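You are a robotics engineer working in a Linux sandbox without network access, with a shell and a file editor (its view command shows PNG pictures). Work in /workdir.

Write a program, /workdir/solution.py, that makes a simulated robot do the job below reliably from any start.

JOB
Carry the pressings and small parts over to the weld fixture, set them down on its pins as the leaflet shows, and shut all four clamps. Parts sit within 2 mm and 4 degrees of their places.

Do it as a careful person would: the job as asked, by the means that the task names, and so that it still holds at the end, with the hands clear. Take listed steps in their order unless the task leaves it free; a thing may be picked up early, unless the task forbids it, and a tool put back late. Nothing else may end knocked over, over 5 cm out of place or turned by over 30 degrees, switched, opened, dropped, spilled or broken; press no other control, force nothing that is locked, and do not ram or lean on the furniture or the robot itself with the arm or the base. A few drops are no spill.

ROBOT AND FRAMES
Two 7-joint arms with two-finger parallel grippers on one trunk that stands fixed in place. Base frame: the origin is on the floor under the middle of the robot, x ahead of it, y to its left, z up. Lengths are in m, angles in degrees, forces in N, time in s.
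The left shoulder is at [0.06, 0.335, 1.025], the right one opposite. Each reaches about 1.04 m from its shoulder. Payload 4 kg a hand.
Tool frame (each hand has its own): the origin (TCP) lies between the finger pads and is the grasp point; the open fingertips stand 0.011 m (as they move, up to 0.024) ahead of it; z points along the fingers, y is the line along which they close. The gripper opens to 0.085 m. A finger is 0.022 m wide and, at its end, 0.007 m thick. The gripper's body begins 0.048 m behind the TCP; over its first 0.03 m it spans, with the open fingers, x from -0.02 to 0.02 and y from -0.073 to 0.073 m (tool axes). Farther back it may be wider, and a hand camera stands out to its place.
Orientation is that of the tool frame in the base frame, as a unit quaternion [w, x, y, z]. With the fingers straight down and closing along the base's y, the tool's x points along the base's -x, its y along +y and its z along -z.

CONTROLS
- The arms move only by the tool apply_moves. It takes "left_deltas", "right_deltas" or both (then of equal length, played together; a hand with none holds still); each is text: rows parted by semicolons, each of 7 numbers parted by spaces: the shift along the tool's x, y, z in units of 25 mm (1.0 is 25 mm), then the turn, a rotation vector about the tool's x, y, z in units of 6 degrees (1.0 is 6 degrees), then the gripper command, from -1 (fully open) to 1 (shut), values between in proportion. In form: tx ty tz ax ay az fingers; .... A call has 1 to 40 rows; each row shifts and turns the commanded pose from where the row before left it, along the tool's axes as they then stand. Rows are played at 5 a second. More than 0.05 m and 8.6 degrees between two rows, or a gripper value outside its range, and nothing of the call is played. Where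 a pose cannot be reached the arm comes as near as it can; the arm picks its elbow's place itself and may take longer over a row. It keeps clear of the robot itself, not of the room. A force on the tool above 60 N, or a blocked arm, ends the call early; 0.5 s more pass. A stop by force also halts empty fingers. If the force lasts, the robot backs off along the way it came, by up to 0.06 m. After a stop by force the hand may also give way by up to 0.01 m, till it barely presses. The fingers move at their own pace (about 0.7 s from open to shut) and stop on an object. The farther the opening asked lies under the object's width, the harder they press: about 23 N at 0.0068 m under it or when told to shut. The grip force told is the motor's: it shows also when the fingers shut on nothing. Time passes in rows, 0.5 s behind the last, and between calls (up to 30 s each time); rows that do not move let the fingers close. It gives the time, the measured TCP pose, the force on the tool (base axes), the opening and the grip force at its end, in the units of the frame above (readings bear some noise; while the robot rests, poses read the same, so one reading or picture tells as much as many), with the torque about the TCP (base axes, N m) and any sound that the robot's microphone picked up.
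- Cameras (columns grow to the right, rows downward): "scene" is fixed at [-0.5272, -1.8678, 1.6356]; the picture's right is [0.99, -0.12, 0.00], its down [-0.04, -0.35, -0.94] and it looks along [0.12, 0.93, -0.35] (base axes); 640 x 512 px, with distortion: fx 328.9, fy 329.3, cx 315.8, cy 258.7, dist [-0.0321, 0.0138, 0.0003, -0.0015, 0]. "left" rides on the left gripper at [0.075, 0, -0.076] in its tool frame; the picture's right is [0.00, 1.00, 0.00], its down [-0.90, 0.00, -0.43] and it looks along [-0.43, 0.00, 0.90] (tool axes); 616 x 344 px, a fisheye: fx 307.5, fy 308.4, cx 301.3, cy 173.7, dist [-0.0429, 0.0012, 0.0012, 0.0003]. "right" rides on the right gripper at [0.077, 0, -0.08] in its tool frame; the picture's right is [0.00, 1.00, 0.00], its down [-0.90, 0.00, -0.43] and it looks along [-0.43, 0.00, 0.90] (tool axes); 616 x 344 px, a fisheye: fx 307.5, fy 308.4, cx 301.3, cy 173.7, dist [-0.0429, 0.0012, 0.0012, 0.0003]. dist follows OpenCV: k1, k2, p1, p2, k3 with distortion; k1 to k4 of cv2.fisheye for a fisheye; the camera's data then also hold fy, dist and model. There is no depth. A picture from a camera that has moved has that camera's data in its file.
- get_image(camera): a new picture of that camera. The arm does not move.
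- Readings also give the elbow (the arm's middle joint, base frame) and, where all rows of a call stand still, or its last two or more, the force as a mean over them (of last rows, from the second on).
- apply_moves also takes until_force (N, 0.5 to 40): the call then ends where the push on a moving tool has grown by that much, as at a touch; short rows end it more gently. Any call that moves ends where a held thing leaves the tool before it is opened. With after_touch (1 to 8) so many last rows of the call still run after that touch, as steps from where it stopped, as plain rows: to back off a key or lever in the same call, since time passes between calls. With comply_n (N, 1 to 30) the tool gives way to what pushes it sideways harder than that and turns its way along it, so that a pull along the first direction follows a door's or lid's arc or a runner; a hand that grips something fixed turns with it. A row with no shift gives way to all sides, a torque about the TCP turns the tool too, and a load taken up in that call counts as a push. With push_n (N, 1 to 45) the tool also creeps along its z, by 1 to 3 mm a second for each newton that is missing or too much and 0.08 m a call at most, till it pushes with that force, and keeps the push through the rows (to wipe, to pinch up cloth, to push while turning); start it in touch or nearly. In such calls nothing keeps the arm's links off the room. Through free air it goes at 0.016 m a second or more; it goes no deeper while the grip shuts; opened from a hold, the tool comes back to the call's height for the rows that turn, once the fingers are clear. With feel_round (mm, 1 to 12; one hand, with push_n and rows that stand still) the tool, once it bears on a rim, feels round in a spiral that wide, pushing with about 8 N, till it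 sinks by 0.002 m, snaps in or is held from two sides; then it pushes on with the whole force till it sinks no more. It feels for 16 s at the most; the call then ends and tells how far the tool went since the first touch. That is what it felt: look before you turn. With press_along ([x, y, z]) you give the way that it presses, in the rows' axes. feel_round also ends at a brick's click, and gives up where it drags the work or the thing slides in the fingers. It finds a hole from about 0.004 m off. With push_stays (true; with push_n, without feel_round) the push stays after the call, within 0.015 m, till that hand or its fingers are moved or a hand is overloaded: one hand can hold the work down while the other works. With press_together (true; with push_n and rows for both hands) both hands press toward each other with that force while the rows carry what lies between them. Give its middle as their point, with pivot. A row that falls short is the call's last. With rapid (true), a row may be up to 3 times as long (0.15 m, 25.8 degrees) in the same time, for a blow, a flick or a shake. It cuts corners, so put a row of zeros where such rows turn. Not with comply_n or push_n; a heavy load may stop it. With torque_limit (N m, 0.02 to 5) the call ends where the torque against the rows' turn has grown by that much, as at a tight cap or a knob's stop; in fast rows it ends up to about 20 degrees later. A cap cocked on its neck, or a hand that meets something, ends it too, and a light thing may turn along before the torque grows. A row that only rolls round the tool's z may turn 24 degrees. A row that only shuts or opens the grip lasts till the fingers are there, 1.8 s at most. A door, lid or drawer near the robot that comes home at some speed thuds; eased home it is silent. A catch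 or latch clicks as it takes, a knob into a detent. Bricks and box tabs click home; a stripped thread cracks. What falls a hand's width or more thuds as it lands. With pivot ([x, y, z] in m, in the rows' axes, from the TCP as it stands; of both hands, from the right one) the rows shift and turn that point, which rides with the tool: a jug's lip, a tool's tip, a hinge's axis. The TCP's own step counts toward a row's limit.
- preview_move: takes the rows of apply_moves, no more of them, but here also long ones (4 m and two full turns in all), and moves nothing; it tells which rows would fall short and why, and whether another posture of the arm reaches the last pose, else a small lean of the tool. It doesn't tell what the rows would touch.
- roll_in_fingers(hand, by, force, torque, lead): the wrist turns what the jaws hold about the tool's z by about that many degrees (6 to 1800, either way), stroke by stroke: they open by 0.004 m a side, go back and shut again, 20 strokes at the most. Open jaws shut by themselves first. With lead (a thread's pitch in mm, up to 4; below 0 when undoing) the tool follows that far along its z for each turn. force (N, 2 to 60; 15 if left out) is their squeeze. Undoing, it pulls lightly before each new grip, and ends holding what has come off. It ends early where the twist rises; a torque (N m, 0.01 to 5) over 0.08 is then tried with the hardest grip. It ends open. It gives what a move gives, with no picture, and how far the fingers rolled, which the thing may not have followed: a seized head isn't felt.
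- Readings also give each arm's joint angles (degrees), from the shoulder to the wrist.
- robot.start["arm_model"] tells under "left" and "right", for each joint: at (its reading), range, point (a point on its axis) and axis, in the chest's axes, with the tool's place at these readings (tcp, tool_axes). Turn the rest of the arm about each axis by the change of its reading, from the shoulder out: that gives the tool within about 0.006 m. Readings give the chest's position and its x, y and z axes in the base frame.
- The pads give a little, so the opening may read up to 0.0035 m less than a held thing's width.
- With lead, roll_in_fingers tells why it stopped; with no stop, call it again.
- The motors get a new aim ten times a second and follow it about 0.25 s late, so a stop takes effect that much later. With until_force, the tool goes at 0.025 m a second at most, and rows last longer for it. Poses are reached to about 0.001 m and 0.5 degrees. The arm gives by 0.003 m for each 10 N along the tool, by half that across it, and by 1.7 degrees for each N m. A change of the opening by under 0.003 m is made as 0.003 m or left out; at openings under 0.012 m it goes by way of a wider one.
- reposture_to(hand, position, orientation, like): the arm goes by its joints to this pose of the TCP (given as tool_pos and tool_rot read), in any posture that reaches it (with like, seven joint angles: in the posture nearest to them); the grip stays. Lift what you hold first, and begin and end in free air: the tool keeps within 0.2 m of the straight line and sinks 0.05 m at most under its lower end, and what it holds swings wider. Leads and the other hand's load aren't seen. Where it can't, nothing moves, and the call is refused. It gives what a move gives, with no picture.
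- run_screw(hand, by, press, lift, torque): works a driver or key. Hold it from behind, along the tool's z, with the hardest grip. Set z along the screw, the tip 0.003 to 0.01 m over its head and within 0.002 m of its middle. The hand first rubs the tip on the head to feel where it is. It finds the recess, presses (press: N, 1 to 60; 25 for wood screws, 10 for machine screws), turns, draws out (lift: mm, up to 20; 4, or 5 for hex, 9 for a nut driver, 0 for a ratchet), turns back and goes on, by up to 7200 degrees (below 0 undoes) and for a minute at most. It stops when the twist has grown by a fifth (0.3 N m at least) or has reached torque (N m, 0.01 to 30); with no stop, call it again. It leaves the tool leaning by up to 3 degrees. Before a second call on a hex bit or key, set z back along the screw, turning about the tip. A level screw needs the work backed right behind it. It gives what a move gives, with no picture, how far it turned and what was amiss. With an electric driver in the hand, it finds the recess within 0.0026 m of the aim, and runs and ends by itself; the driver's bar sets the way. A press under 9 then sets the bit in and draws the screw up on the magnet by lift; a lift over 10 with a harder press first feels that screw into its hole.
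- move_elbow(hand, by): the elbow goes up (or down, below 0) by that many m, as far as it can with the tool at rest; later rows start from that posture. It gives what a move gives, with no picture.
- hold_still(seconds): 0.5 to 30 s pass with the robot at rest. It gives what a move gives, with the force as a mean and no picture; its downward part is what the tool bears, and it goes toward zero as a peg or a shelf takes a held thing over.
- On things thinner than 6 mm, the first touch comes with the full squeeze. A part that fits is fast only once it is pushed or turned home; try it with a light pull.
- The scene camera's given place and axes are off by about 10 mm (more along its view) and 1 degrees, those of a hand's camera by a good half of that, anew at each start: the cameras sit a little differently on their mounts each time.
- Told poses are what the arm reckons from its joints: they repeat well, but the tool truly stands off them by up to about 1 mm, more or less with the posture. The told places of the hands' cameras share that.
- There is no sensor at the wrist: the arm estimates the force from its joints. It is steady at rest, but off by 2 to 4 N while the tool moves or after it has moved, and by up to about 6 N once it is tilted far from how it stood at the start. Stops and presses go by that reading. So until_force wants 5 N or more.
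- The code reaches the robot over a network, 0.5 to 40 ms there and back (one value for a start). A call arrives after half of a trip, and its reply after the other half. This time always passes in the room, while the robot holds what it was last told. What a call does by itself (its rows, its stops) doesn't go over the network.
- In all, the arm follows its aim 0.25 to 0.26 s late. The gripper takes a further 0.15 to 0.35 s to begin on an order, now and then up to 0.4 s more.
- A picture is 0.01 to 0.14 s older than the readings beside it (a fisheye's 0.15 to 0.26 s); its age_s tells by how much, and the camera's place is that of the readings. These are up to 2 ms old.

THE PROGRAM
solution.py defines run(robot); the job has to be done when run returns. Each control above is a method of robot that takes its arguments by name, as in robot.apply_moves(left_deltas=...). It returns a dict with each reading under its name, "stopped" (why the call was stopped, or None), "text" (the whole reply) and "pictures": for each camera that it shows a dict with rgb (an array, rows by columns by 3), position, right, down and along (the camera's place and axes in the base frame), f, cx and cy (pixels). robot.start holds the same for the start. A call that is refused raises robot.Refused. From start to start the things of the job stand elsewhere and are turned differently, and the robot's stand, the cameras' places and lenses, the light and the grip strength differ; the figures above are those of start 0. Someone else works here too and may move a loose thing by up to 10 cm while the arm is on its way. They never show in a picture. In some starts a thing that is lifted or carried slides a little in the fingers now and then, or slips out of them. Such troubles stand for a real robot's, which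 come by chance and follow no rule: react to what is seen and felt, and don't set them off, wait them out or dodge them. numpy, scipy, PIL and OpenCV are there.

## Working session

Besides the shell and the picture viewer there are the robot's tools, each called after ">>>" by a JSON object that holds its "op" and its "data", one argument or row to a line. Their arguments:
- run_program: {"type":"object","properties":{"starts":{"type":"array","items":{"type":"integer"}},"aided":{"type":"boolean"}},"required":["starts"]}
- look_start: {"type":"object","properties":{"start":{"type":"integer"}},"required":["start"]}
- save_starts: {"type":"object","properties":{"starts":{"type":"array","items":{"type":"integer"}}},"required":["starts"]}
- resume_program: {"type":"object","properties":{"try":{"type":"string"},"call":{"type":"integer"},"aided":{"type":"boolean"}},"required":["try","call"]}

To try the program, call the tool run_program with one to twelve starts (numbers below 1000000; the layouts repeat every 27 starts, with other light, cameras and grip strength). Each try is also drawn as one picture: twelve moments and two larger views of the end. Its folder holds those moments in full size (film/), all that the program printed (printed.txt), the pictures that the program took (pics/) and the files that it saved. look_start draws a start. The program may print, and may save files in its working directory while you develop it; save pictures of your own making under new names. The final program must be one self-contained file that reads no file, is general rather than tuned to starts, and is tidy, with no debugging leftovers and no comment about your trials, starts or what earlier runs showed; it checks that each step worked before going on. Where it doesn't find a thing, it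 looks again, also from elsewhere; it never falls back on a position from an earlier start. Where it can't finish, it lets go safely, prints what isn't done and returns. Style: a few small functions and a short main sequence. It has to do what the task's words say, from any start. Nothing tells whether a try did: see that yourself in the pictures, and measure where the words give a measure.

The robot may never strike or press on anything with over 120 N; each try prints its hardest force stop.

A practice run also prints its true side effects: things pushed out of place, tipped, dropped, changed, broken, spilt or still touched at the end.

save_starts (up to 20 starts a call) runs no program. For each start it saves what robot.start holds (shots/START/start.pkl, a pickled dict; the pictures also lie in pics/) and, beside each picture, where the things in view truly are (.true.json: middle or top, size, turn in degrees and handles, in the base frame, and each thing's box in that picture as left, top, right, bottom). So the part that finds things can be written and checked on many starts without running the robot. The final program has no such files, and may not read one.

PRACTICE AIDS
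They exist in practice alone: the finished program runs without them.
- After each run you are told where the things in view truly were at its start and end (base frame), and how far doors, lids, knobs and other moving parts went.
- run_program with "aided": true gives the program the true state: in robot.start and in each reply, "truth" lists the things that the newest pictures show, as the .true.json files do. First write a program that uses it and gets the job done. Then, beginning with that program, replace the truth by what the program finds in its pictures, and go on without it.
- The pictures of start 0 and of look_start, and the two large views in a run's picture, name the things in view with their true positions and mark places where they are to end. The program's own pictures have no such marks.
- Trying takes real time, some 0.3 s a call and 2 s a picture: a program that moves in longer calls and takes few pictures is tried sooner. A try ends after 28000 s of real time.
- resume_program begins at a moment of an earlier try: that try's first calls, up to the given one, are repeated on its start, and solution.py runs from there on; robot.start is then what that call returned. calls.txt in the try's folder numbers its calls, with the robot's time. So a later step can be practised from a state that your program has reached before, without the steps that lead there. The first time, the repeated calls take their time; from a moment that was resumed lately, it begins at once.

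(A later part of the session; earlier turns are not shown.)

```bash
cd /workdir; cat > /tmp/dump.py <<'E'
import json,glob,pickle,sys
import numpy as np
short={'black cross member':'X','black floor pressing':'F','coppered weld nut':'n','gold crush tube':'t','silver reinforcement channel':'C','silver seat bracket':'b'}
for s in range(29):
    th={}
    for f in glob.glob(f'shots/{s}/pics/*.true.json'):
        for t in json.load(open(f))['things']:
            th[(t['name'],tuple(t['centre']))]=t
    d=pickle.load(open(f'shots/{s}/start.pkl','rb'))
    L={t['name']:t for t in th.values() if 'lever' in t['name']}
    try:
        a=np.array(L['left end clamp lever']['pivot']);b=np.array(L['right end clamp lever']['pivot'])
    except KeyError:
        a=np.array(L['left front clamp lever']['pivot']);b=np.array(L['right front clamp lever']['pivot'])
        print('front only')
    c=(a+b)/2; v=(a-b)/np.linalg.norm(a-b); u=np.array([v[1],-v[0],0]); yaw=np.degrees(np.arctan2(u[1],u[0]))
    out=f'{s}: fix {c[0]:.3f} {c[1]:.3f} {c[2]:.3f} yaw {yaw:.0f} |'
    for k in sorted(th):
        t=th[k]
        if 'lever' in t['name']: continue
        p=np.array(t['centre'])-c
        out+=f" {short.get(t['name'],t['name'])}({p@u*1000:.0f},{p@v*1000:.0f},{(t['yaw']-yaw+180)%360-180:.0f}"+(f",tilt{t['tilt']}" if t['tilt'] else '')+")"
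    print(out)
E
python3 /tmp/dump.py
```

```text
0: fix 0.715 -0.070 0.828 yaw -0 | X(0,-385,0) F(0,390,0) n(-189,-228,109) n(46,298,-34) t(-168,129,-42) t(-141,294,-117) C(-162,-452,80) b(-168,-90,-160) b(97,-276,-11)
1: fix 0.715 0.030 0.828 yaw -0 | X(0,-385,0) F(0,390,0) n(-145,-90,140) n(-18,-330,-21) t(-186,106,88) t(24,230,89) C(34,-482,152) b(-40,493,67) b(97,-258,76)
2: fix 0.715 -0.020 0.828 yaw -0 | X(0,-385,0) F(0,390,0) n(-191,386,34) n(-175,-192,115) t(-168,251,155) t(-115,300,-147) C(-174,-334,-91) b(-97,-253,170) b(98,502,-105)
3: fix 0.491 -0.520 0.828 yaw -45 | X(-1,-385,-0) F(0,390,-0) n(-163,104,-81) n(-196,344,-164) t(-185,64,11) t(-150,274,134) C(-165,-457,-88) b(-115,-279,169) b(26,259,111)
4: fix 0.715 -0.020 0.828 yaw -0 | X(0,-385,0) F(0,390,0) n(-184,160,-57) n(-161,-197,135) t(-168,-5,-32) t(81,248,-129) C(-189,-368,-92) b(-22,276,-130) b(159,-259,-126)
5: fix 0.715 -0.020 0.828 yaw -0 | X(0,-385,0) F(0,390,0) n(-176,43,142) n(-85,-234,149) t(-202,317,21) t(-137,-95,15) C(-165,-346,-91) b(-149,245,164) b(26,-284,-150)
6: fix 0.715 -0.070 0.828 yaw -0 | X(0,-385,0) F(0,390,0) n(-151,126,18) n(97,-254,40) t(-134,244,86) t(-68,250,-39) C(-185,-216,110) b(-22,-281,133) b(18,236,74)
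7: fix 0.715 -0.070 0.828 yaw -0 | X(0,-385,0) F(-33,405,5) n(-142,15,166) n(-121,70,-123) t(-174,87,173) t(-83,283,124) C(-65,-486,-179) b(5,328,-95) b(142,-160,-33)
8: fix 0.715 0.080 0.828 yaw -0 | X(0,-385,0) F(0,390,0) n(-200,-135,96) t(-37,233,-142) t(-18,276,-130) C(-186,-429,70) b(-153,124,-161) b(-82,-254,-71)
9: fix 0.715 -0.020 0.828 yaw -0 | X(0,-385,0) F(0,390,0) n(-203,39,-48) n(21,272,-68) t(-172,-77,103) t(-99,260,-31) C(-147,-324,-84) b(44,-265,42) b(122,210,16)
10: fix 0.715 -0.070 0.828 yaw -0 | X(0,-385,0) F(11,413,11) n(-194,-27,-7) n(-183,210,-52) t(-213,325,129) t(-185,268,47) C(-183,-366,86) b(-73,308,-57) b(-65,-272,-58)
11: fix 0.715 -0.020 0.828 yaw -0 | X(0,-385,0) F(-130,386,-1,tilt10) n(-148,-104,120) n(-15,-308,-136) t(-193,147,-58) t(-192,256,103) C(-49,-252,-4) b(-184,477,-23) b(-158,9,-110)
12: fix 0.715 -0.020 0.828 yaw -0 | X(0,-385,0) F(0,390,0) n(-182,-29,34) n(-161,21,-91) t(-194,364,54) t(-154,228,-155) C(21,-484,-7) b(-162,-290,-55) b(79,261,108)
13: fix 0.715 -0.020 0.828 yaw -0 | X(0,-385,0) F(0,390,0) n(130,258,-60) n(157,-299,6) t(-141,249,86) t(-119,289,-7) C(-87,-509,1) b(-157,132,94) b(1,-257,30)
14: fix 0.715 -0.020 0.828 yaw -0 | X(0,-385,0) F(0,390,0) n(-198,228,-25) n(-33,-245,94) t(-139,180,133) t(-19,258,58) C(-101,-305,174) b(-155,-5,-154) b(-95,-243,-87)
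15: fix 0.715 -0.020 0.828 yaw -0 | X(0,-385,0) F(0,390,0) n(-192,-23,-114) n(-186,-86,-8) t(-189,50,53) t(-146,197,80) C(-173,-358,-96) b(-98,-273,-48) b(80,232,69)
16: fix 0.527 -0.484 0.828 yaw -45 | X(10,-379,-16) F(-0,390,0) n(-137,-104,16) n(-190,24,153) t(-152,185,-154) t(-104,280,-50) C(-171,-362,-96) b(-51,-285,-143) b(40,261,121)
17: fix 0.591 0.421 0.828 yaw 45 | X(0,-386,0) F(-0,390,0) n(-159,20,43) n(-198,-448,-66) t(-67,476,-10) t(-167,310,-85) leaflet(304,20,-92) C(-174,-303,-98) b(32,274,109) b(-45,-254,160)
front only
18: fix 0.636 -0.120 0.800 yaw -0 | X(79,-385,0) F(79,390,0) n(-86,61,133) n(9,-253,-107) t(-71,-82,26) t(50,252,27) C(-101,-232,-82) b(103,-260,-174) b(133,264,167)
19: fix 0.715 -0.020 0.828 yaw -0 | X(0,-385,0) F(0,390,0) n(-151,211,44) n(155,-286,-42) t(-204,386,159) t(-80,278,-21) C(-186,-354,-94) b(-184,-108,-6) b(92,277,-149)
20: fix 0.715 -0.020 0.828 yaw -0 | X(0,-385,0) F(0,390,0) n(-155,27,160) n(14,-235,-142) t(-205,424,-101) t(-131,225,158) C(-182,-283,-102) b(-167,-57,119) b(-82,277,175)
21: fix 0.715 0.080 0.828 yaw -0 | X(0,-385,0) F(0,390,0) n(-168,-80,-135) n(-124,58,47) t(-176,-5,-108) t(76,218,-156) C(56,-262,-167) b(-203,70,79) b(-181,-414,159)
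22: fix 0.456 -0.555 0.828 yaw -45 | X(-0,-385,0) F(0,390,0) n(-157,-69,155) n(102,-255,143) t(-168,250,-180) t(-37,287,59) C(-188,-236,91) b(-44,-280,7) b(57,263,-48)
23: fix 0.715 -0.120 0.828 yaw -0 | X(0,-385,0) F(-2,403,-22) n(-132,-135,125) n(-105,261,9) t(-207,-110,-1) t(-50,234,-128) C(-177,-421,81) b(33,299,148) b(119,-279,-118)
24: fix 0.715 -0.070 0.828 yaw -0 | X(0,-385,0) F(0,390,0) n(-185,-24,-89) n(-169,39,10) t(-210,159,156) t(2,265,-158) C(-194,-273,-83) b(-133,257,-179) b(58,-244,-36)
25: fix 0.715 -0.020 0.828 yaw -0 | X(0,-385,0) F(0,390,0) n(-194,-73,17) n(-142,169,-22) t(-147,62,-1) t(132,494,72) C(-189,-297,-100) b(-85,251,-115) b(-57,-261,-103)
26: fix 0.715 0.080 0.828 yaw -0 | X(0,-385,0) F(0,390,0) n(61,510,-34) n(72,-246,-151) t(-141,63,135) t(43,230,-89) C(-164,-297,-88) b(-183,-90,138) b(-79,-270,107)
27: fix 0.715 -0.070 0.828 yaw -0 | X(0,-385,0) F(0,390,0) n(-189,-228,109) n(46,298,-34) t(-168,129,-42) t(-141,294,-117) C(-162,-452,80) b(-168,-90,-160) b(97,-276,-11)
28: fix 0.715 0.030 0.828 yaw -0 | X(0,-385,0) F(0,390,0) n(-145,-90,140) n(-18,-330,-21) t(-186,106,88) t(24,230,89) C(34,-482,152) b(-40,493,67) b(97,-258,76)
```

```bash
mkdir -p /workdir/dev; cd /workdir; cat > dev/base.py <<'E'
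import numpy as np, cv2, pickle, json
from scipy.spatial.transform import Rotation as Rot

def quat_to_R(q):
    return Rot.from_quat([q[1], q[2], q[3], q[0]]).as_matrix()
def R_to_quat(R):
    x, y, z, w = Rot.from_matrix(R).as_quat()
    return [float(w), float(x), float(y), float(z)]
def Rz(a): return Rot.from_euler('z', a, degrees=True).as_matrix()
def Ry(a): return Rot.from_euler('y', a, degrees=True).as_matrix()
def Rx(a): return Rot.from_euler('x', a, degrees=True).as_matrix()
DOWN = np.diag([-1., 1., -1.])
def down(yaw=0., pitch=0.):
    return Rz(yaw) @ Ry(pitch) @ DOWN

class Bot:
    def __init__(s, robot):
        s.r = robot; s.last = robot.start; s.grip = {'left': -1., 'right': -1.}; s.shots = []
    def pose(s, h):
        return np.array(s.last[h + '_tool_pos']), quat_to_R(s.last[h + '_tool_rot'])
    def rows(s, p0, R0, p1, R1, g, step=0.04, turn=8.):
        rv = Rot.from_matrix(R0.T @ R1).as_rotvec()
        n = int(max(1, np.ceil(np.linalg.norm(p1 - p0) / step), np.ceil(np.degrees(np.linalg.norm(rv)) / turn)))
        out = []
        for i in range(n):
            Ri = R0 @ Rot.from_rotvec(rv * i / n).as_matrix()
            out.append([*(Ri.T @ (p1 - p0) / n / .025), *(np.degrees(rv) / n / 6), g])
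        return out
    def play(s, h, rows, **kw):
        for i in range(0, len(rows), 40):
            t = '; '.join(' '.join('%.5f' % v for v in r) for r in rows[i:i + 40])
            s.last = s.r.apply_moves(**{h + '_deltas': t}, **kw)
            if s.last['stopped']: print('STOP', s.last['stopped']); break
        return s.last
    def move(s, h, p, R=None, g=None, step=0.04, turn=8., **kw):
        p0, R0 = s.pose(h)
        if g is not None: s.grip[h] = g
        R = R0 if R is None else R
        s.play(h, s.rows(p0, R0, np.array(p, float), R, s.grip[h], step, turn), **kw)
        return s.last
    def err(s, h, p, R):
        p0, R0 = s.pose(h)
        return np.round((p0 - p) * 1000, 2), np.round(np.degrees(Rot.from_matrix(R0 @ R.T).as_rotvec()), 2)
    def shot(s, cam, tag=''):
        r = s.r.get_image(camera=cam)
        pic = dict(r['pictures'][cam]); pic['tag'] = tag; pic['cam'] = cam
        pic['read'] = {k: v for k, v in r.items() if k not in ('pictures', 'text')}
        s.shots.append(pic)
        return pic
    def save(s, name='shots.pkl'):
        pickle.dump(s.shots, open(name, 'wb'))
E
cat > dev/e1.py <<'E'
def run(robot):
    b = Bot(robot)
    import os; print(os.getcwd(), os.listdir('.'))
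    b.move('right', [0.45, -0.45, 1.1], down())
    print(b.last['text']); print(list(b.last.keys()), list(b.last['pictures']))
    fx, fy = 0.715, -0.07
    for tag, p, R in [
        ('leaf1', [0.78, -0.05, 1.05], down(0, -20)),
        ('leaf2', [0.84, -0.05, 1.0], down(0, -30)),
        ('fix1', [0.68, fy, 1.0], down(0, 25)),
        ('fix2', [0.68, fy, 0.93], down(0, 25)),
        ('fix3', [0.62, fy, 0.93], down(0, 0)),
        ('F', [0.68, 0.32, 0.95], down(0, 25)),
        ]:
        b.move('left', p, R)
        print(tag, b.err('left', p, R), b.last['left_joint angles'], b.last['clock'])
        b.shot('left', tag)
    b.save()
E
cat dev/base.py dev/e1.py > solution.py
```

```text
(no output)
```

>>> {"op": "run_program", "data": {
  "starts": [0]
}}

```text
start 0: the program ran to its end; ended at 12 s after 13 calls; force stops 0; side effects: none; picture: runs/004_start0/film.png
truly, at the start (base frame, m): black floor pressing middle [0.715, 0.32, 0.777], turned 0.0 degrees; silver reinforcement channel middle [0.553, -0.522, 0.748], turned 80.0 degrees; black cross member middle [0.715, -0.455, 0.779], turned 0.0 degrees; gold crush tube middle [0.547, 0.059, 0.753], turned -42.0 degrees; silver seat bracket middle [0.547, -0.16, 0.751], turned -160.0 degrees; coppered weld nut middle [0.761, 0.228, 0.747], turned -34.0 degrees; gold crush tube middle [0.574, 0.224, 0.753], turned -117.0 degrees; silver seat bracket middle [0.812, -0.346, 0.751], turned -11.0 degrees; coppered weld nut middle [0.526, -0.298, 0.747], turned 109.0 degrees; left front clamp lever middle [0.6, 0.038, 0.805], turned to 95.0 degrees (shut 0.0, open 95.0); left end clamp lever middle [0.715, 0.133, 0.835], turned to 95.0 degrees (shut 0.0, open 95.0); right front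 clamp lever middle [0.6, -0.178, 0.805], turned to 95.0 degrees (shut 0.0, open 95.0); right end clamp lever middle [0.715, -0.273, 0.835], turned to 95.0 degrees (shut 0.0, open 95.0)
truly, at the end (base frame, m): black floor pressing middle [0.715, 0.32, 0.777], turned 0.0 degrees; silver reinforcement channel middle [0.553, -0.522, 0.748], turned 80.0 degrees; black cross member middle [0.715, -0.455, 0.779], turned 0.0 degrees; gold crush tube middle [0.547, 0.059, 0.753], turned -42.0 degrees; silver seat bracket middle [0.547, -0.16, 0.751], turned -160.0 degrees; coppered weld nut middle [0.761, 0.228, 0.747], turned -34.0 degrees; gold crush tube middle [0.574, 0.224, 0.753], turned -117.0 degrees; silver seat bracket middle [0.812, -0.346, 0.751], turned -11.0 degrees; coppered weld nut middle [0.526, -0.298, 0.747], turned 109.0 degrees; left end clamp lever middle [0.715, 0.133, 0.835], turned to 95.0 degrees (shut 0.0, open 95.0); left front clamp lever middle [0.6, 0.038, 0.805], turned to 95.0 degrees (shut 0.0, open 95.0); right front clamp lever middle [0.6, -0.178, 0.805], turned to 95.0 degrees (shut 0.0, open 95.0); leaflet middle [0.951, -0.079, 0.873], turned -93.0 degrees; right end clamp lever middle [0.715, -0.273, 0.835], turned to 95.0 degrees (shut 0.0, open 95.0)
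truly, parts that move: left front clamp lever turns from 0 (shut) to 95 (open) degrees: 95 at the start, 95 to 95 on the way, 95 at the end; left end clamp lever turns from 0 (shut) to 95 (open) degrees: 95 at the start, 95 to 95 on the way, 95 at the end; right front clamp lever turns from 0 (shut) to 95 (open) degrees: 95 at the start, 95 to 95 on the way, 95 at the end; right end clamp lever turns from 0 (shut) to 95 (open) degrees: 95 at the start, 95 to 95 on the way, 95 at the end
/workdir/runs/004_start0 ['.link', 'solution.py', 'printed.txt', 'pics']
clock: 1.8
left_tool_pos: [0.5263, 0.1356, 1.0329]
left_tool_rot: [0.0, 0.001, 1.0, 0.0]
left_contact_force: [0.0, -0.3, 0.2]
left_moment: [0.16, -0.07, 0.02]
left_width: 0.085
left_finger_force: 0.0
left_joint angles: [2.1, 32.2, -36.7, 71.5, 18.8, 82.2, 143.1]
left_elbow: [0.2808, 0.3292, 1.3829]
right_tool_pos: [0.4499, -0.4501, 1.0997]
right_tool_rot: [0.001, 0.001, 1.0, 0.002]
right_contact_force: [-1.7, -0.3, -0.2]
right_moment: [-0.01, 0.02, -0.24]
right_width: 0.085
right_finger_force: 0.0
right_joint angles: [-63.6, 30.5, -78.7, 80.2, 29.7, 92.7, 168.2]
right_elbow: [0.1432, -0.5209, 1.3909]
right joints allow a turn about the tool's z of: [360.0, -30.0]
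chest position: [0.0001, 0.0, 1.0248]
chest axes: [[1.0, 0.0, 0.0], [0.0, 1.0, 0.0], [0.0, 0.0, 1.0]]
['stopped', 'text', 'clock', 'left_tool_pos', 'left_tool_rot', 'left_contact_force', 'left_moment', 'left_width', 'left_finger_force', 'left_joint angles', 'left_elbow', 'right_tool_pos', 'right_tool_rot', 'right_contact_force', 'right_moment', 'right_width', 'right_finger_force', 'right_joint angles', 'right_elbow', "right joints allow a turn about the tool's z of", 'chest position', 'chest axes', 'pictures'] []
leaf1 (array([-65.7,  47.6,  -5. ]), array([-0.27,  4.94,  0.19])) [29.8, 64.3, -25.6, 1.1, 32.9, 101.4, 151.9] 4.0
leaf2 (array([-114.7,   43.5,   40.2]), array([-4.70e-01,  1.32e+01, -1.00e-02])) [29.7, 64.5, -25.2, 2.0, 33.1, 98.7, 151.5] 5.1
fix1 (array([44.2, 63.1, 40.1]), array([ -0.32, -41.8 ,   0.19])) [29.5, 64.0, -25.3, 3.5, 33.0, 98.1, 150.9] 5.8
fix2 (array([ 42.5,  62.2, 106.9]), array([ -0.42, -41.21,  -0.27])) [29.7, 64.6, -25.1, 2.3, 32.6, 99.0, 151.8] 6.7
fix3 (array([-0.5,  0.4,  0.7]), array([-0.23,  0.  ,  0.46])) [30.5, 64.6, -29.4, 22.6, 26.2, 95.2, 138.1] 8.3
F (array([ -20.6, -135.6,   -7.5]), array([ 0. , -8.9,  0. ])) [11.4, 69.1, -6.8, 9.3, 2.6, 117.3, 166.2] 11.8
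```

```bash
cd /workdir; ls -R runs/004_start0 | head -60; cat runs/004_start0/calls.txt | cut -c1-200
```

```text
runs/004_start0:
calls.txt
film
film.png
pics
printed.txt
shots.pkl
solution.py

runs/004_start0/film:
00_0s.png
01_0s.png
02_5s.png
03_5s.png
04_5s.png
05_5s.png
06_12s.png
07_12s.png
08_12s.png
09_12s.png
10_12s.png
11_12s.png

runs/004_start0/pics:
000_left.json
000_left.png
000_right.json
000_right.png
000_scene.json
000_scene.png
003_left.json
003_left.png
006_left.json
006_left.png
008_left.json
008_left.png
010_left.json
010_left.png
012_left.json
012_left.png
015_left.json
015_left.png
1 1.8 s apply_moves
2 4.0 s apply_moves
3 4.0 s get_image
4 5.1 s apply_moves
5 5.1 s get_image
6 5.8 s apply_moves
7 5.9 s get_image
8 6.7 s apply_moves
9 6.8 s get_image
10 8.3 s apply_moves
11 8.3 s get_image
12 11.8 s apply_moves
13 11.8 s get_image
```

View /workdir/runs/004_start0/film.png

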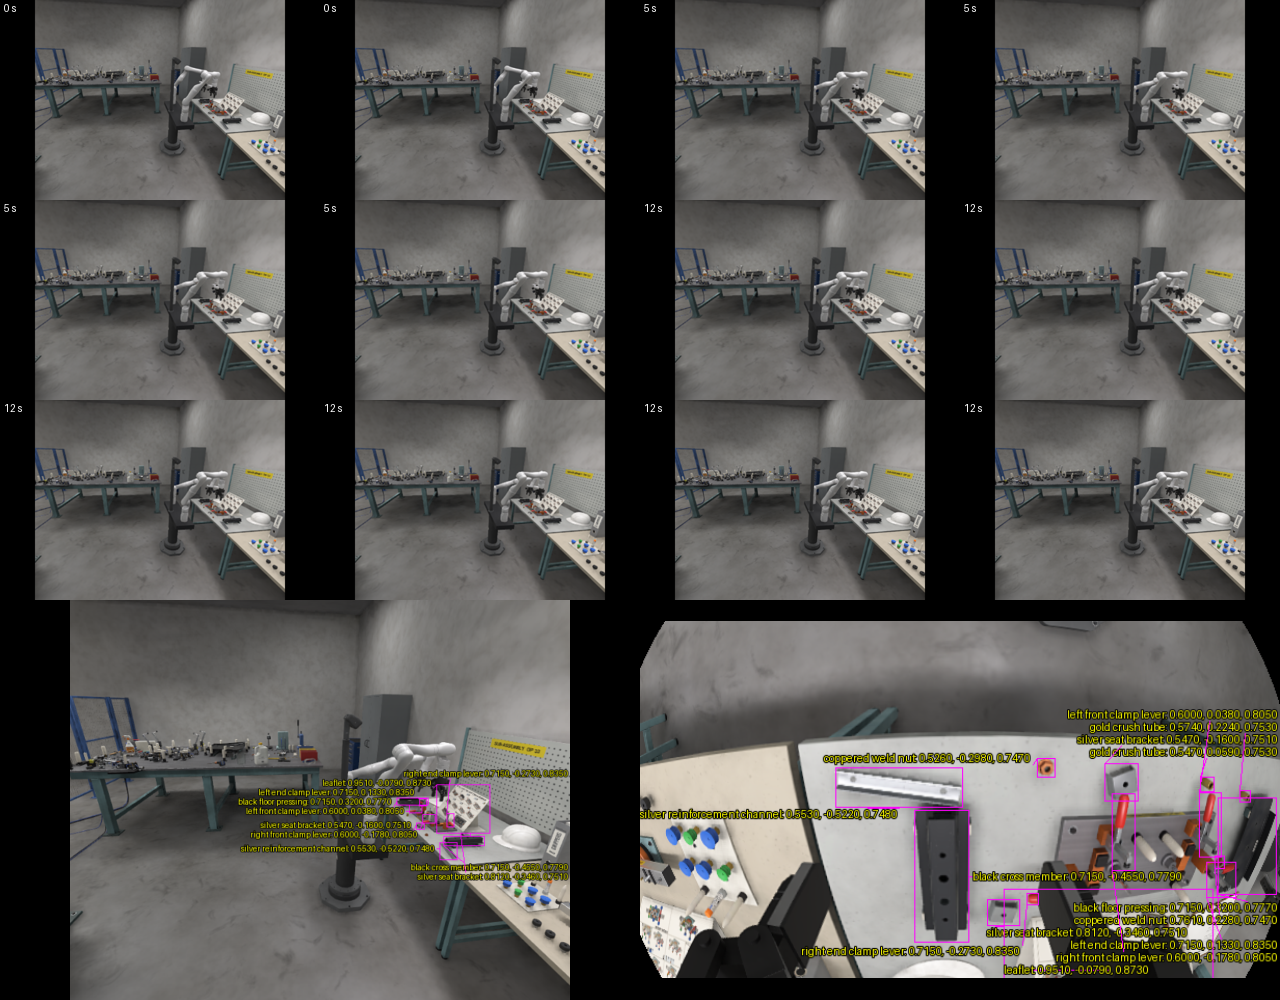

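```bash
cd /workdir; cat > dev/mont.py <<'E'
import sys, cv2, numpy as np
def mont(files, out, cols=2, scale=1.0, rot=False):
    ims=[cv2.imread(f) if isinstance(f,str) else f for f in files]
    if rot: ims=[i[::-1,::-1] for i in ims]
    ims=[cv2.resize(i,None,fx=scale,fy=scale,interpolation=cv2.INTER_CUBIC if scale>1 else cv2.INTER_AREA) for i in ims]
    h=max(i.shape[0] for i in ims); w=max(i.shape[1] for i in ims)
    rows=(len(ims)+cols-1)//cols
    M=np.zeros((rows*h,cols*w,3),np.uint8)
    for k,i in enumerate(ims): M[k//cols*h:k//cols*h+i.shape[0],k%cols*w:k%cols*w+i.shape[1]]=i
    cv2.imwrite(out,M)
if __name__=='__main__':
    mont(sys.argv[5:],sys.argv[1],int(sys.argv[2]),float(sys.argv[3]),int(sys.argv[4]))
E
python3 dev/mont.py /tmp/m.png 1 2 1 runs/004_start0/pics/00{3,6}_left.png
```

```text
(no output)
```

View /tmp/m.png

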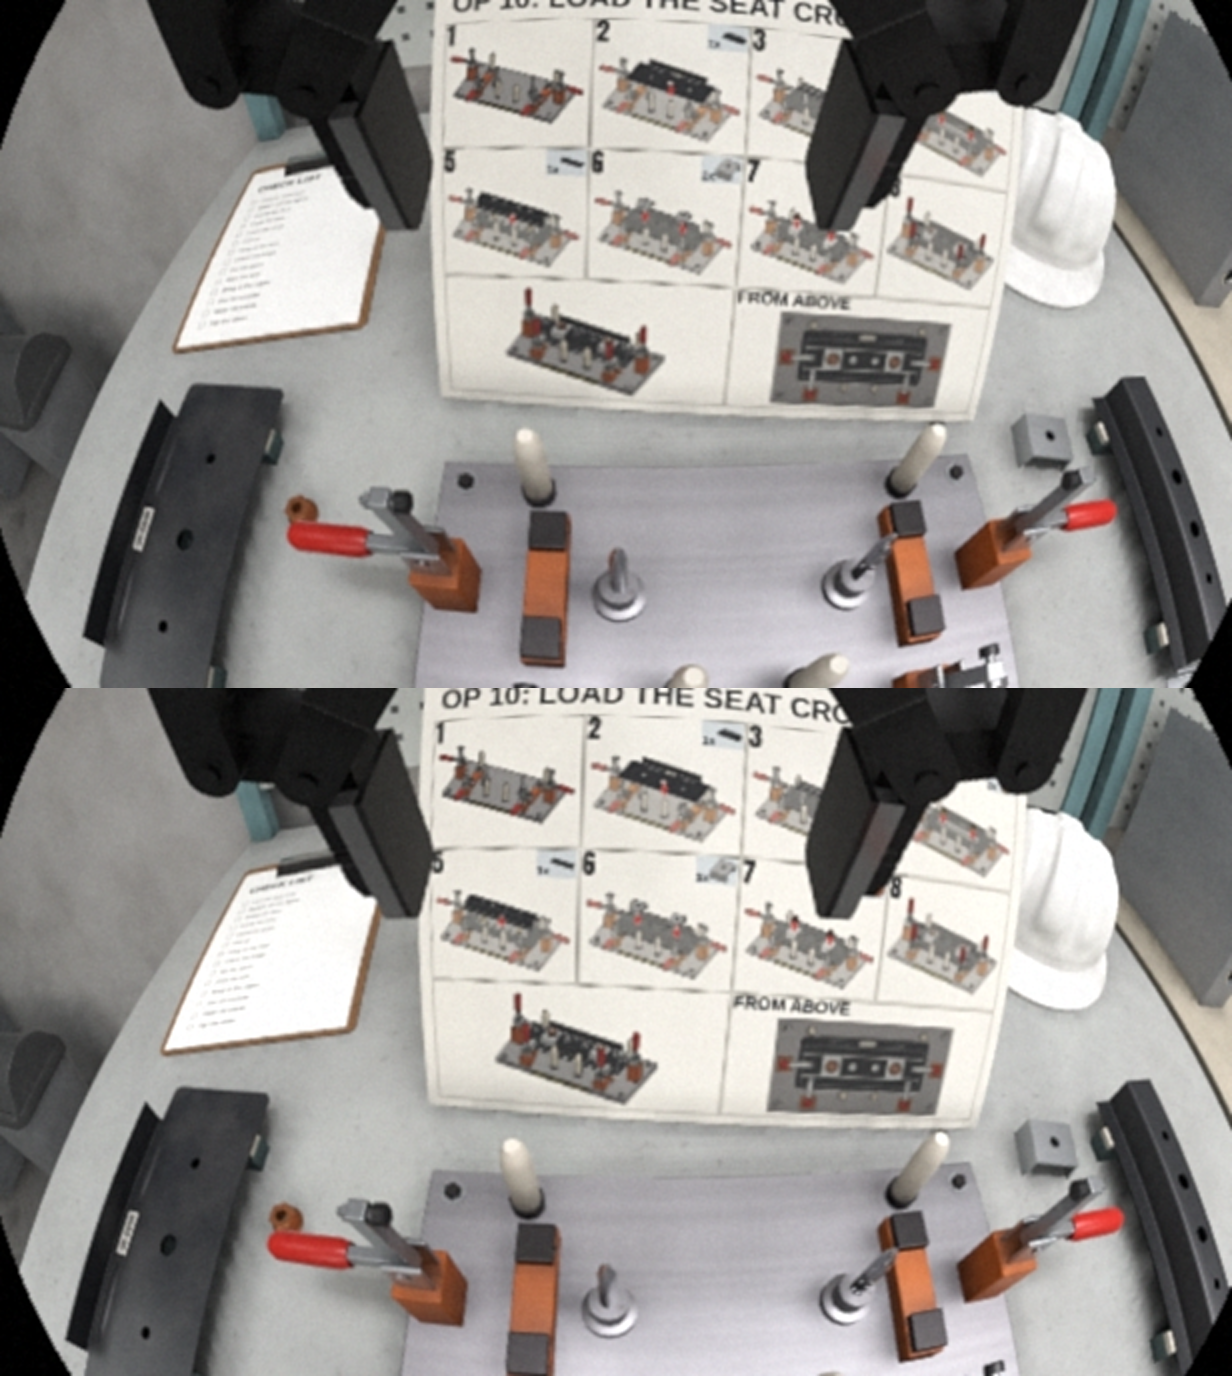

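```bash
cd /workdir; cat > dev/cam.py <<'E'
import numpy as np, cv2, pickle, json
def axes(p): return np.array([p['right'], p['down'], p['along']], float)
def project(p, X):
    X = np.asarray(X, float); c = (X - np.array(p['position'])) @ axes(p).T
    r = np.hypot(c[..., 0], c[..., 1]) + 1e-12; th = np.arctan2(r, c[..., 2]); k = p['dist']; t2 = th * th
    d = th * (1 + t2 * (k[0] + t2 * (k[1] + t2 * (k[2] + t2 * k[3]))))
    return np.stack([p['cx'] + p['f'] * d * c[..., 0] / r, p['cy'] + p['fy'] * d * c[..., 1] / r], -1)
def ray(p, uv):
    uv = np.asarray(uv, float); x = (uv[..., 0] - p['cx']) / p['f']; y = (uv[..., 1] - p['cy']) / p['fy']
    d = np.hypot(x, y) + 1e-12; th = d.copy(); k = p['dist']
    for _ in range(8):
        t2 = th * th; th = d / (1 + t2 * (k[0] + t2 * (k[1] + t2 * (k[2] + t2 * k[3]))))
    v = np.stack([np.sin(th) * x / d, np.sin(th) * y / d, np.cos(th)], -1)
    return v @ axes(p)
def on_plane(p, uv, z):
    v = ray(p, uv); o = np.array(p['position'])
    return o + v * ((z - o[2]) / v[..., 2:3])
def tri(obs):
    A = np.zeros((3, 3)); b = np.zeros(3)
    for p, uv in obs:
        v = ray(p, uv); M = np.eye(3) - np.outer(v, v); A += M; b += M @ p['position']
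    return np.linalg.solve(A, b)
def warp(p, origin, ex, ey, w, h, res):
    """picture of the plane origin + i*res*ex + j*res*ey, centred"""
    i, j = np.meshgrid(np.arange(w) - (w - 1) / 2, np.arange(h) - (h - 1) / 2)
    X = np.array(origin) + res * (i[..., None] * np.array(ex) + j[..., None] * np.array(ey))
    uv = project(p, X).astype(np.float32)
    return cv2.remap(p['rgb'], uv[..., 0], uv[..., 1], cv2.INTER_CUBIC)
def load(run): return pickle.load(open(f'/workdir/runs/{run}/shots.pkl', 'rb'))
def bgr(i): return np.ascontiguousarray(i[..., ::-1])
E
cat > /tmp/a.py <<'E'
import sys; sys.path.insert(0,'dev')
from cam import *
S=load('004_start0'); p=S[0]
def o(u,v): return [615-(u/2-.25),343-(v/2-.25)]
print(p['position'],p['along'])
print(on_plane(p,o(441,397),0.745),on_plane(p,o(975,420),0.745))
for k in (4,5): print(S[k]['position'],S[k]['along'])
E
python3 /tmp/a.py; python3 dev/mont.py /tmp/m.png 1 2 1 runs/004_start0/pics/01{2,5}_left.png
```

```text
[ 0.6222 -0.0028  1.0988] [ 0.6513 -0.0017 -0.7588]
[0.86959381 0.13193414 0.745     ] [ 0.84552627 -0.27297776  0.745     ]
[ 0.5445 -0.0707  1.007 ] [ 0.4293 -0.0012 -0.9032]
[0.6083 0.1839 1.0362] [ 0.1636 -0.0014 -0.9866]
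```

View /tmp/m.png

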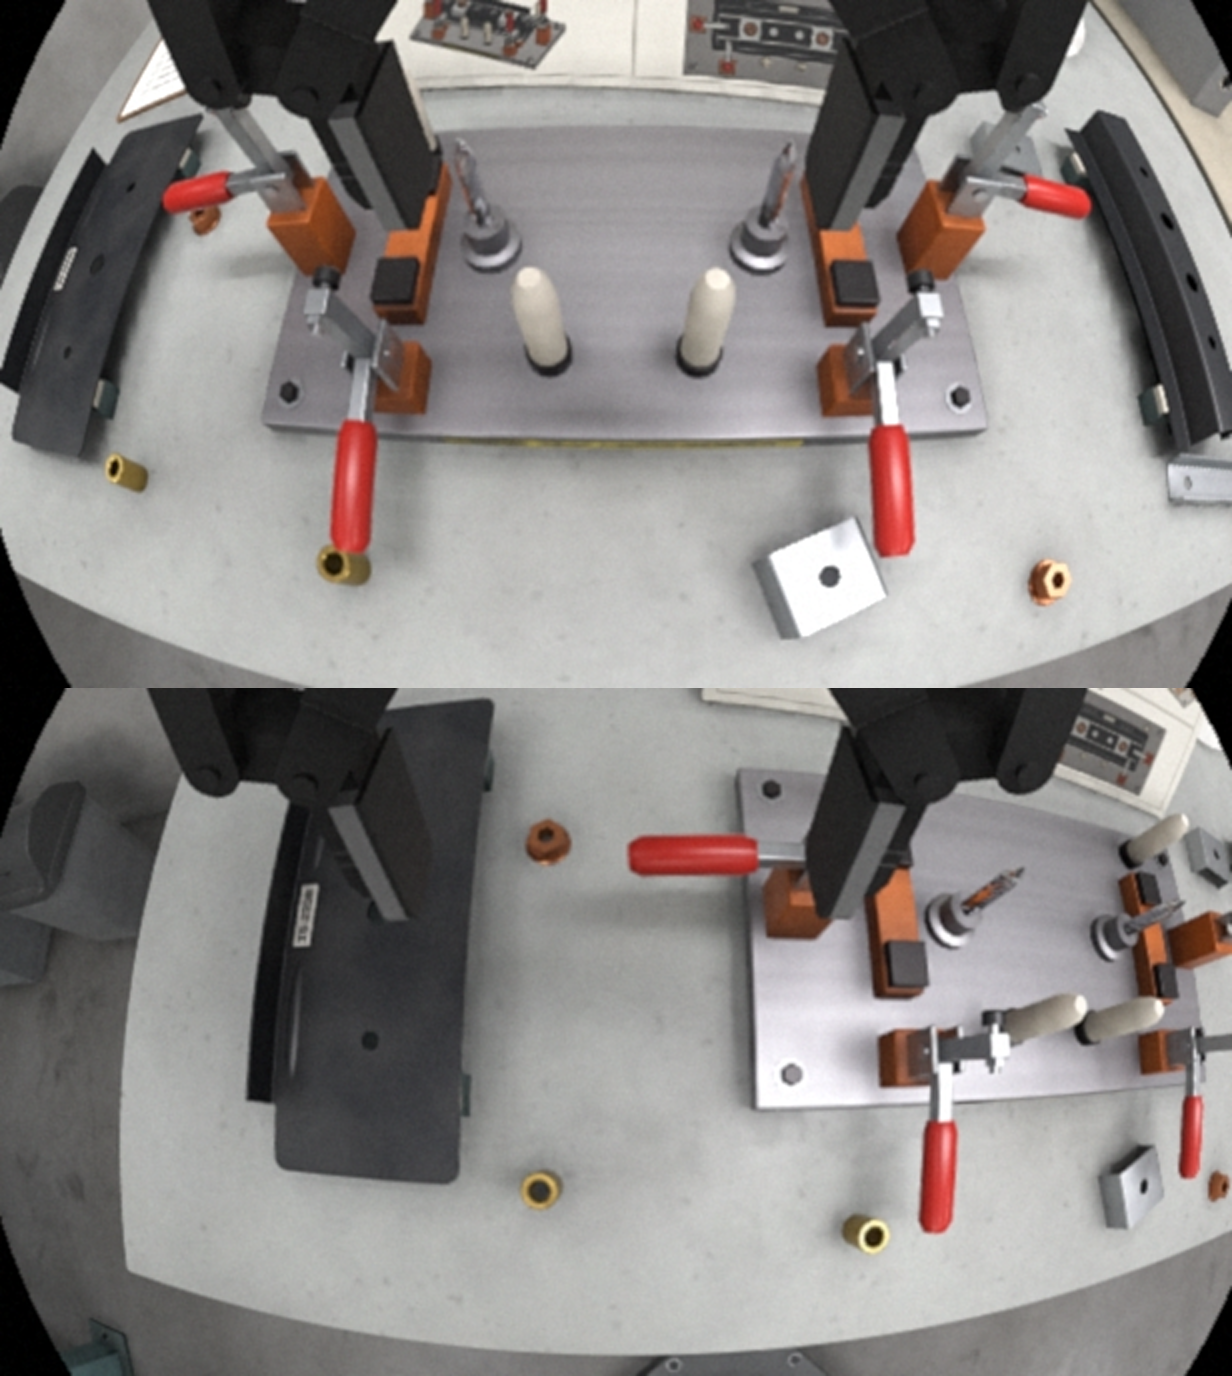

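```bash
cd /workdir; cat > dev/e2.py <<'E'
CAM = np.array([0.076, 0, -0.078])
def run(robot):
    b = Bot(robot)
    c = np.array([0.951, -0.079, 0.873]); up = np.array([0.59, -0.03, 0.807]); rt = np.array([-0.06, -0.998, 0]); n = np.cross(rt, up)
    print(n)
    for h, cols in (('left', (-0.15, -0.05)), ('right', (0.15, 0.05))):
        p0, R0 = b.pose(h)
        if h == 'left': b.move('right', [0.4, -0.45, 1.1])
        b.move(h, p0 + [0, 0, 0.05], down(-90)); b.move(h, p0 + [0, 0, 0.05], down(-179))
        R = Ry(-75) @ down(-179)
        b.move(h, [0.8, p0[1], 1.1], R)
        for u in cols:
            for v in (0.085, 0.0, -0.09):
                if v < -0.05 and abs(u) > 0.1: u2 = u * 2 / 3
                elif v < -0.05: continue
                else: u2 = u
                d = 0.18 if v > -0.05 else 0.22
                cam = c + up * (v + (0 if v > -0.05 else 0.04)) + rt * u2 + n * d
                p = cam - R @ CAM
                b.move(h, p, R, g=-1)
                print(h, u, v, p.round(3), b.err(h, p, R), b.last[h + '_joint angles'])
                b.shot(h, (u2, v))
            b.move(h, b.pose(h)[0] + [0, 0, 0.08])
        b.move(h, [0.6, 0.4 if h == 'left' else -0.4, 1.15])
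    b.save()
E
cat dev/base.py dev/e2.py > solution.py
```

```text
(no output)
```

>>> {"op": "run_program", "data": {
  "starts": [0]
}}

```text
start 0: the program ran to its end; ended at 33 s after 33 calls; force stops 0; side effects: none; picture: runs/005_start0/film.png
truly, at the start (base frame, m): black floor pressing middle [0.715, 0.32, 0.777], turned 0.0 degrees; silver reinforcement channel middle [0.553, -0.522, 0.748], turned 80.0 degrees; black cross member middle [0.715, -0.455, 0.779], turned 0.0 degrees; gold crush tube middle [0.547, 0.059, 0.753], turned -42.0 degrees; silver seat bracket middle [0.547, -0.16, 0.751], turned -160.0 degrees; coppered weld nut middle [0.761, 0.228, 0.747], turned -34.0 degrees; gold crush tube middle [0.574, 0.224, 0.753], turned -117.0 degrees; silver seat bracket middle [0.812, -0.346, 0.751], turned -11.0 degrees; coppered weld nut middle [0.526, -0.298, 0.747], turned 109.0 degrees; left front clamp lever middle [0.6, 0.038, 0.805], turned to 95.0 degrees (shut 0.0, open 95.0); left end clamp lever middle [0.715, 0.133, 0.835], turned to 95.0 degrees (shut 0.0, open 95.0); right front clamp lever middle [0.6, -0.178, 0.805], turned to 95.0 degrees (shut 0.0, open 95.0); right end clamp lever middle [0.715, -0.273, 0.835], turned to 95.0 degrees (shut 0.0, open 95.0)
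truly, at the end (base frame, m): black floor pressing middle [0.715, 0.32, 0.777], turned 0.0 degrees; silver reinforcement channel middle [0.553, -0.522, 0.748], turned 80.0 degrees; black cross member middle [0.715, -0.455, 0.779], turned 0.0 degrees; gold crush tube middle [0.547, 0.059, 0.753], turned -42.0 degrees; silver seat bracket middle [0.547, -0.16, 0.751], turned -160.0 degrees; coppered weld nut middle [0.761, 0.228, 0.747], turned -34.0 degrees; gold crush tube middle [0.574, 0.224, 0.753], turned -117.0 degrees; silver seat bracket middle [0.812, -0.346, 0.751], turned -11.0 degrees; coppered weld nut middle [0.526, -0.298, 0.747], turned 109.0 degrees; left front clamp lever middle [0.6, 0.038, 0.805], turned to 95.0 degrees (shut 0.0, open 95.0); left end clamp lever middle [0.715, 0.133, 0.835], turned to 95.0 degrees (shut 0.0, open 95.0); right end clamp lever middle [0.715, -0.268, 0.847], turned to 73.4 degrees (shut 0.0, open 95.0); right front clamp lever middle [0.6, -0.178, 0.805], turned to 95.0 degrees (shut 0.0, open 95.0)
truly, parts that move: left front clamp lever turns from 0 (shut) to 95 (open) degrees: 95 at the start, 95 to 95 on the way, 95 at the end; left end clamp lever turns from 0 (shut) to 95 (open) degrees: 95 at the start, 95 to 95 on the way, 95 at the end; right front clamp lever turns from 0 (shut) to 95 (open) degrees: 95 at the start, 95 to 95 on the way, 95 at the end; right end clamp lever turns from 0 (shut) to 95 (open) degrees: 95 at the start, 73.4 to 95 on the way, 73.4 at the end
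[-0.805386  0.04842   0.59062 ]
left -0.15 0.085 [0.921 0.076 0.954] (array([-396.56,   59.46,  112.18]), array([-73.81,  46.29,  94.8 ])) [-7.8, 62.1, -109.8, 67.1, 70.4, 117.1, 175.5]
left -0.15 0.0 [0.871 0.078 0.886] (array([-345.51,   57.01,  179.88]), array([-73.81,  46.29,  94.8 ])) [-7.8, 62.2, -109.7, 67.0, 70.5, 117.0, 175.6]
left -0.15 -0.09 [0.806 0.032 0.869] (array([-281.09,  102.37,  195.8 ]), array([-73.89,  45.41,  94.44])) [-7.6, 62.1, -109.4, 67.6, 70.8, 116.8, 175.3]
left -0.05 0.085 [ 0.915 -0.024  0.954] (array([-390.46,  157.66,  116.48]), array([-74.31,  45.27,  94.07])) [-7.5, 61.4, -109.5, 67.3, 70.7, 116.9, 175.4]
left -0.05 0.0 [ 0.865 -0.022  0.886] (array([-340.21,  154.01,  183.68]), array([-74.26,  44.73,  93.32])) [-7.3, 61.3, -109.2, 67.8, 71.0, 116.8, 175.5]
right 0.15 0.085 [ 0.903 -0.224  0.954] (array([-0.46,  1.56, -1.42]), array([ 0.09,  0.11, -0.06])) [4.2, 55.8, -12.4, 82.9, -22.6, -37.1, 26.5]
right 0.15 0.0 [ 0.853 -0.221  0.886] (array([-0.51, -0.29,  0.28]), array([ 0.09,  0.37, -0.07])) [3.9, 59.6, -13.6, 93.4, -17.5, -50.4, 20.9]
right 0.15 -0.09 [ 0.794 -0.168  0.869] (array([ 3.41, -1.63,  5.9 ]), array([-0.85, -0.13,  0.8 ])) [9.5, 59.4, -15.3, 101.4, -22.4, -60.5, 22.3]
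right 0.05 0.085 [ 0.909 -0.124  0.954] (array([0.54, 0.76, 1.08]), array([ 0.25, -0.05, -0.08])) [14.6, 58.8, -11.4, 74.4, -39.0, -37.0, 38.2]
right 0.05 0.0 [ 0.859 -0.122  0.886] (array([ 0.29, -1.29,  0.18]), array([ 0.18, -0.21,  0.01])) [14.2, 62.5, -14.2, 85.2, -30.6, -50.3, 29.2]
```

```bash
cd /workdir; cat > /tmp/a.py <<'E'
import sys; sys.path.insert(0,'dev')
from cam import *
from mont import mont
S=load('005_start0')
c = np.array([0.951, -0.079, 0.873]); up = np.array([0.59, -0.03, 0.807]); rt = np.array([-0.06, -0.998, 0])
ims=[bgr(p['rgb']) for p in S[5:]]
mont([ims[0],ims[1],ims[3],ims[4]],'/tmp/m.png',2,1.3)
E
python3 /tmp/a.py
```

```text
(no output)
```

View /tmp/m.png

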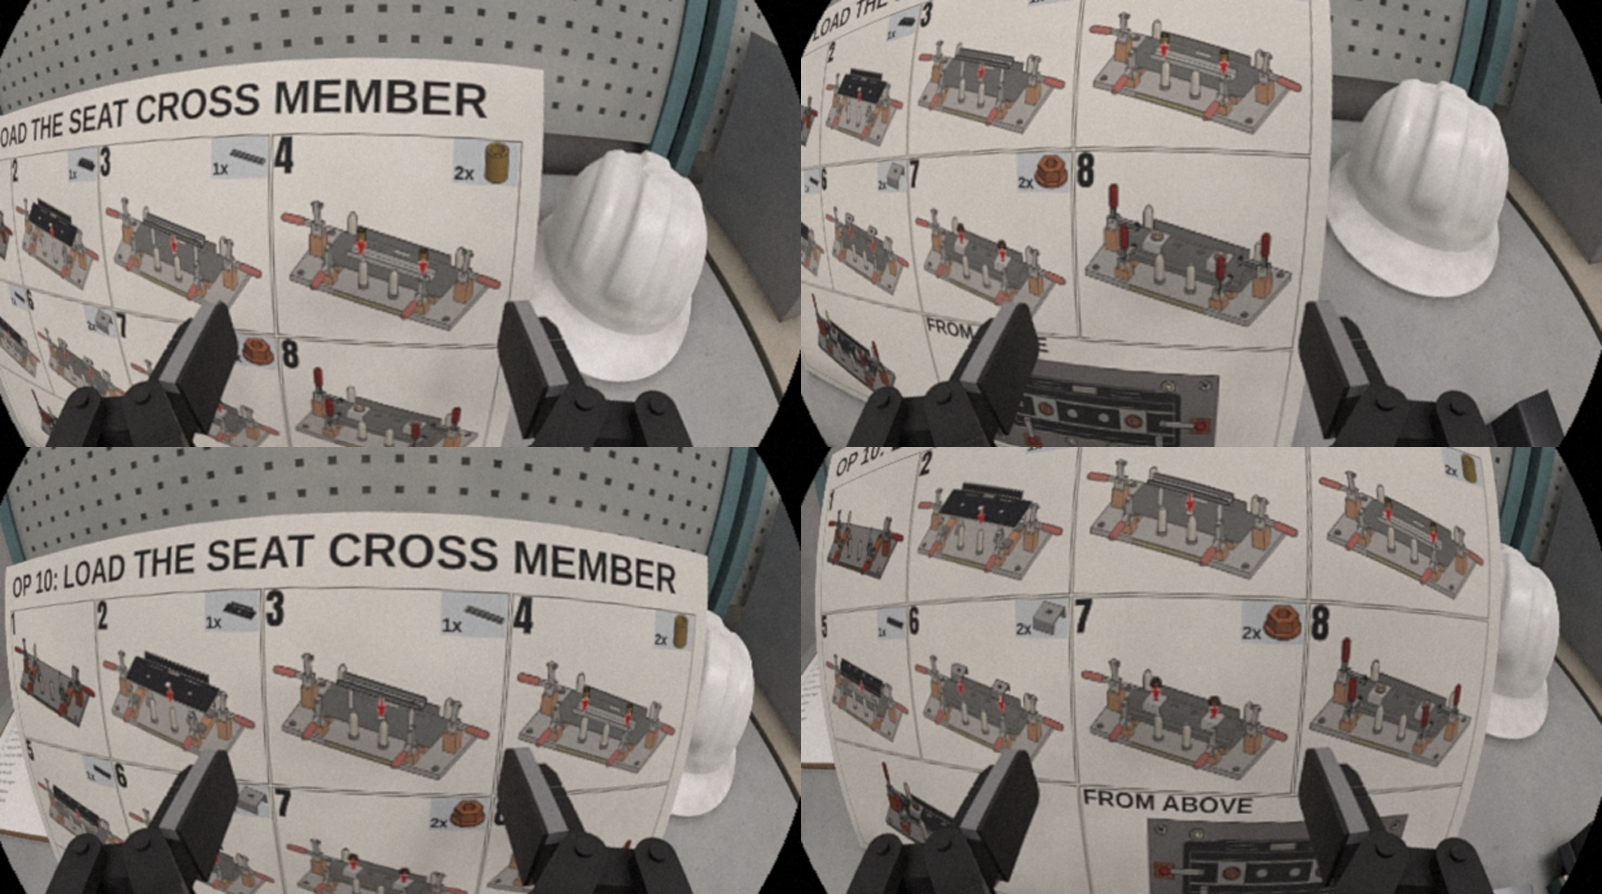

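```bash
cd /workdir; cat >> dev/base.py <<'E'
CAM = np.array([0.076, 0, -0.078])
def lean(head, tilt):
    return Rz(head) @ Ry(-tilt) @ Rz(180) @ DOWN
def flip(b, h):
    p0, R0 = b.pose(h); s = 1 if h == 'left' else -1
    p = np.array([0.45, 0.3 * s, 1.08])
    b.move(h, p, down(90 * s)); b.move(h, p, lean(0, 20))
def view(b, h, target, head, tilt, dist, tag=None, g=None):
    R = lean(head, tilt); al = R @ np.array([-0.43, 0, 0.903])
    p = np.array(target) - al * dist - R @ CAM
    p0, _ = b.pose(h)
    b.move(h, p, R, g=g)
    b.play(h, [[0] * 6 + [b.grip[h]]])
    e = b.err(h, p, R)
    print(len(b.shots), h, tag, p.round(3), np.abs(e[0]).max(), np.abs(e[1]).max(), b.last[h + '_joint angles'])
    return b.shot(h, tag)
E
cat > dev/e3.py <<'E'
def run(robot):
    b = Bot(robot)
    print([t for t in robot.start['truth'] if 'lever' not in t['name']][:2], [t['name'] for t in robot.start['truth']])
    flip(b, 'left'); flip(b, 'right')
    fy = -0.07
    h = 'right'
    for tgt, head, tilt, d in [([.715, fy, .8], 0, 25, .33), ([.715, fy, .8], 40, 30, .3), ([.715, fy, .8], 0, 45, .26), ([.715, fy, .8], 70, 55, .26), ([.715, fy, .8], 0, 70, .28),
                               ([.715, fy - .08, .8], 0, 30, .23), ([.715, fy - .08, .8], 80, 40, .23), ([.715, fy + .08, .8], 30, 40, .23), ([.66, fy - .1, .8], -30, 25, .23), ([.715, fy - .17, .8], 0, 60, .25)]:
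        view(b, h, tgt, head, tilt, d, 'fix')
    for tgt, head, tilt, d in [([.715, -.455, .78], 0, 30, .3), ([.715, -.455, .78], 0, 30, .2), ([.715, -.455, .78], 80, 45, .24), ([.715, -.455, .78], -70, 45, .24), ([.64, -.455, .78], 0, 65, .22)]:
        view(b, h, tgt, head, tilt, d, 'X')
    for tgt, head, tilt, d in [([.553, -.522, .75], 0, 25, .22), ([.553, -.522, .75], 0, 25, .16), ([.553, -.522, .75], -90, 50, .22), ([.553, -.522, .75], 0, 55, .18)]:
        view(b, h, tgt, head, tilt, d, 'C')
    view(b, h, [.526, -.298, .75], 0, 25, .25, 'n')
    for head, tilt, d in [(0, 25, .14), (0, 60, .14), (60, 45, .15)]:
        view(b, h, [.526, -.298, .75], head, tilt, d, 'n')
    view(b, h, [.547, -.16, .75], 0, 25, .28, 'b')
    for head, tilt, d in [(0, 25, .19), (20, 60, .19), (-20, 65, .19)]:
        view(b, h, [.547, -.16, .75], head, tilt, d, 'b')
    b.move(h, [0.45, -0.4, 1.08], lean(0, 20))
    h = 'left'
    for tgt, head, tilt, d in [([.715, .32, .78], 0, 30, .3), ([.715, .32, .78], 0, 30, .2), ([.715, .32, .78], 70, 45, .24), ([.715, .32, .78], -80, 45, .24), ([.64, .36, .78], 0, 65, .22), ([.62, .37, .78], 0, 75, .17)]:
        view(b, h, tgt, head, tilt, d, 'F')
    view(b, h, [.574, .224, .75], 0, 25, .25, 't')
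    for head, tilt, d in [(0, 25, .16), (0, 60, .15)]:
        view(b, h, [.574, .224, .75], head, tilt, d, 't')
    view(b, h, [.574, .224, .75], 0, 25, .3, 't')
    for tgt, head, tilt, d in [([.715, fy, .8], -30, 35, .3), ([.715, fy + .08, .8], -70, 50, .25), ([.715, fy + .15, .8], 0, 65, .27)]:
        view(b, h, tgt, head, tilt, d, 'fix')
    b.move(h, [0.7, 0.1, 1.05], lean(-10, 70))
    c = np.array([0.951, -0.079, 0.873]); up = np.array([0.59, -0.03, 0.807]); rt = np.array([-0.06, -0.998, 0])
    for u, v, d, tilt in [(-.05, .085, .17, 75), (-.05, 0, .18, 65), (-.1, -.09, .23, 55), (.1, -.09, .23, 55)]:
        view(b, h, c + up * v + rt * u, -20 if u > 0 else -10, tilt, d, 'leaf')
    b.save()
E
cat dev/base.py dev/e3.py > solution.py
```

```text
(no output)
```

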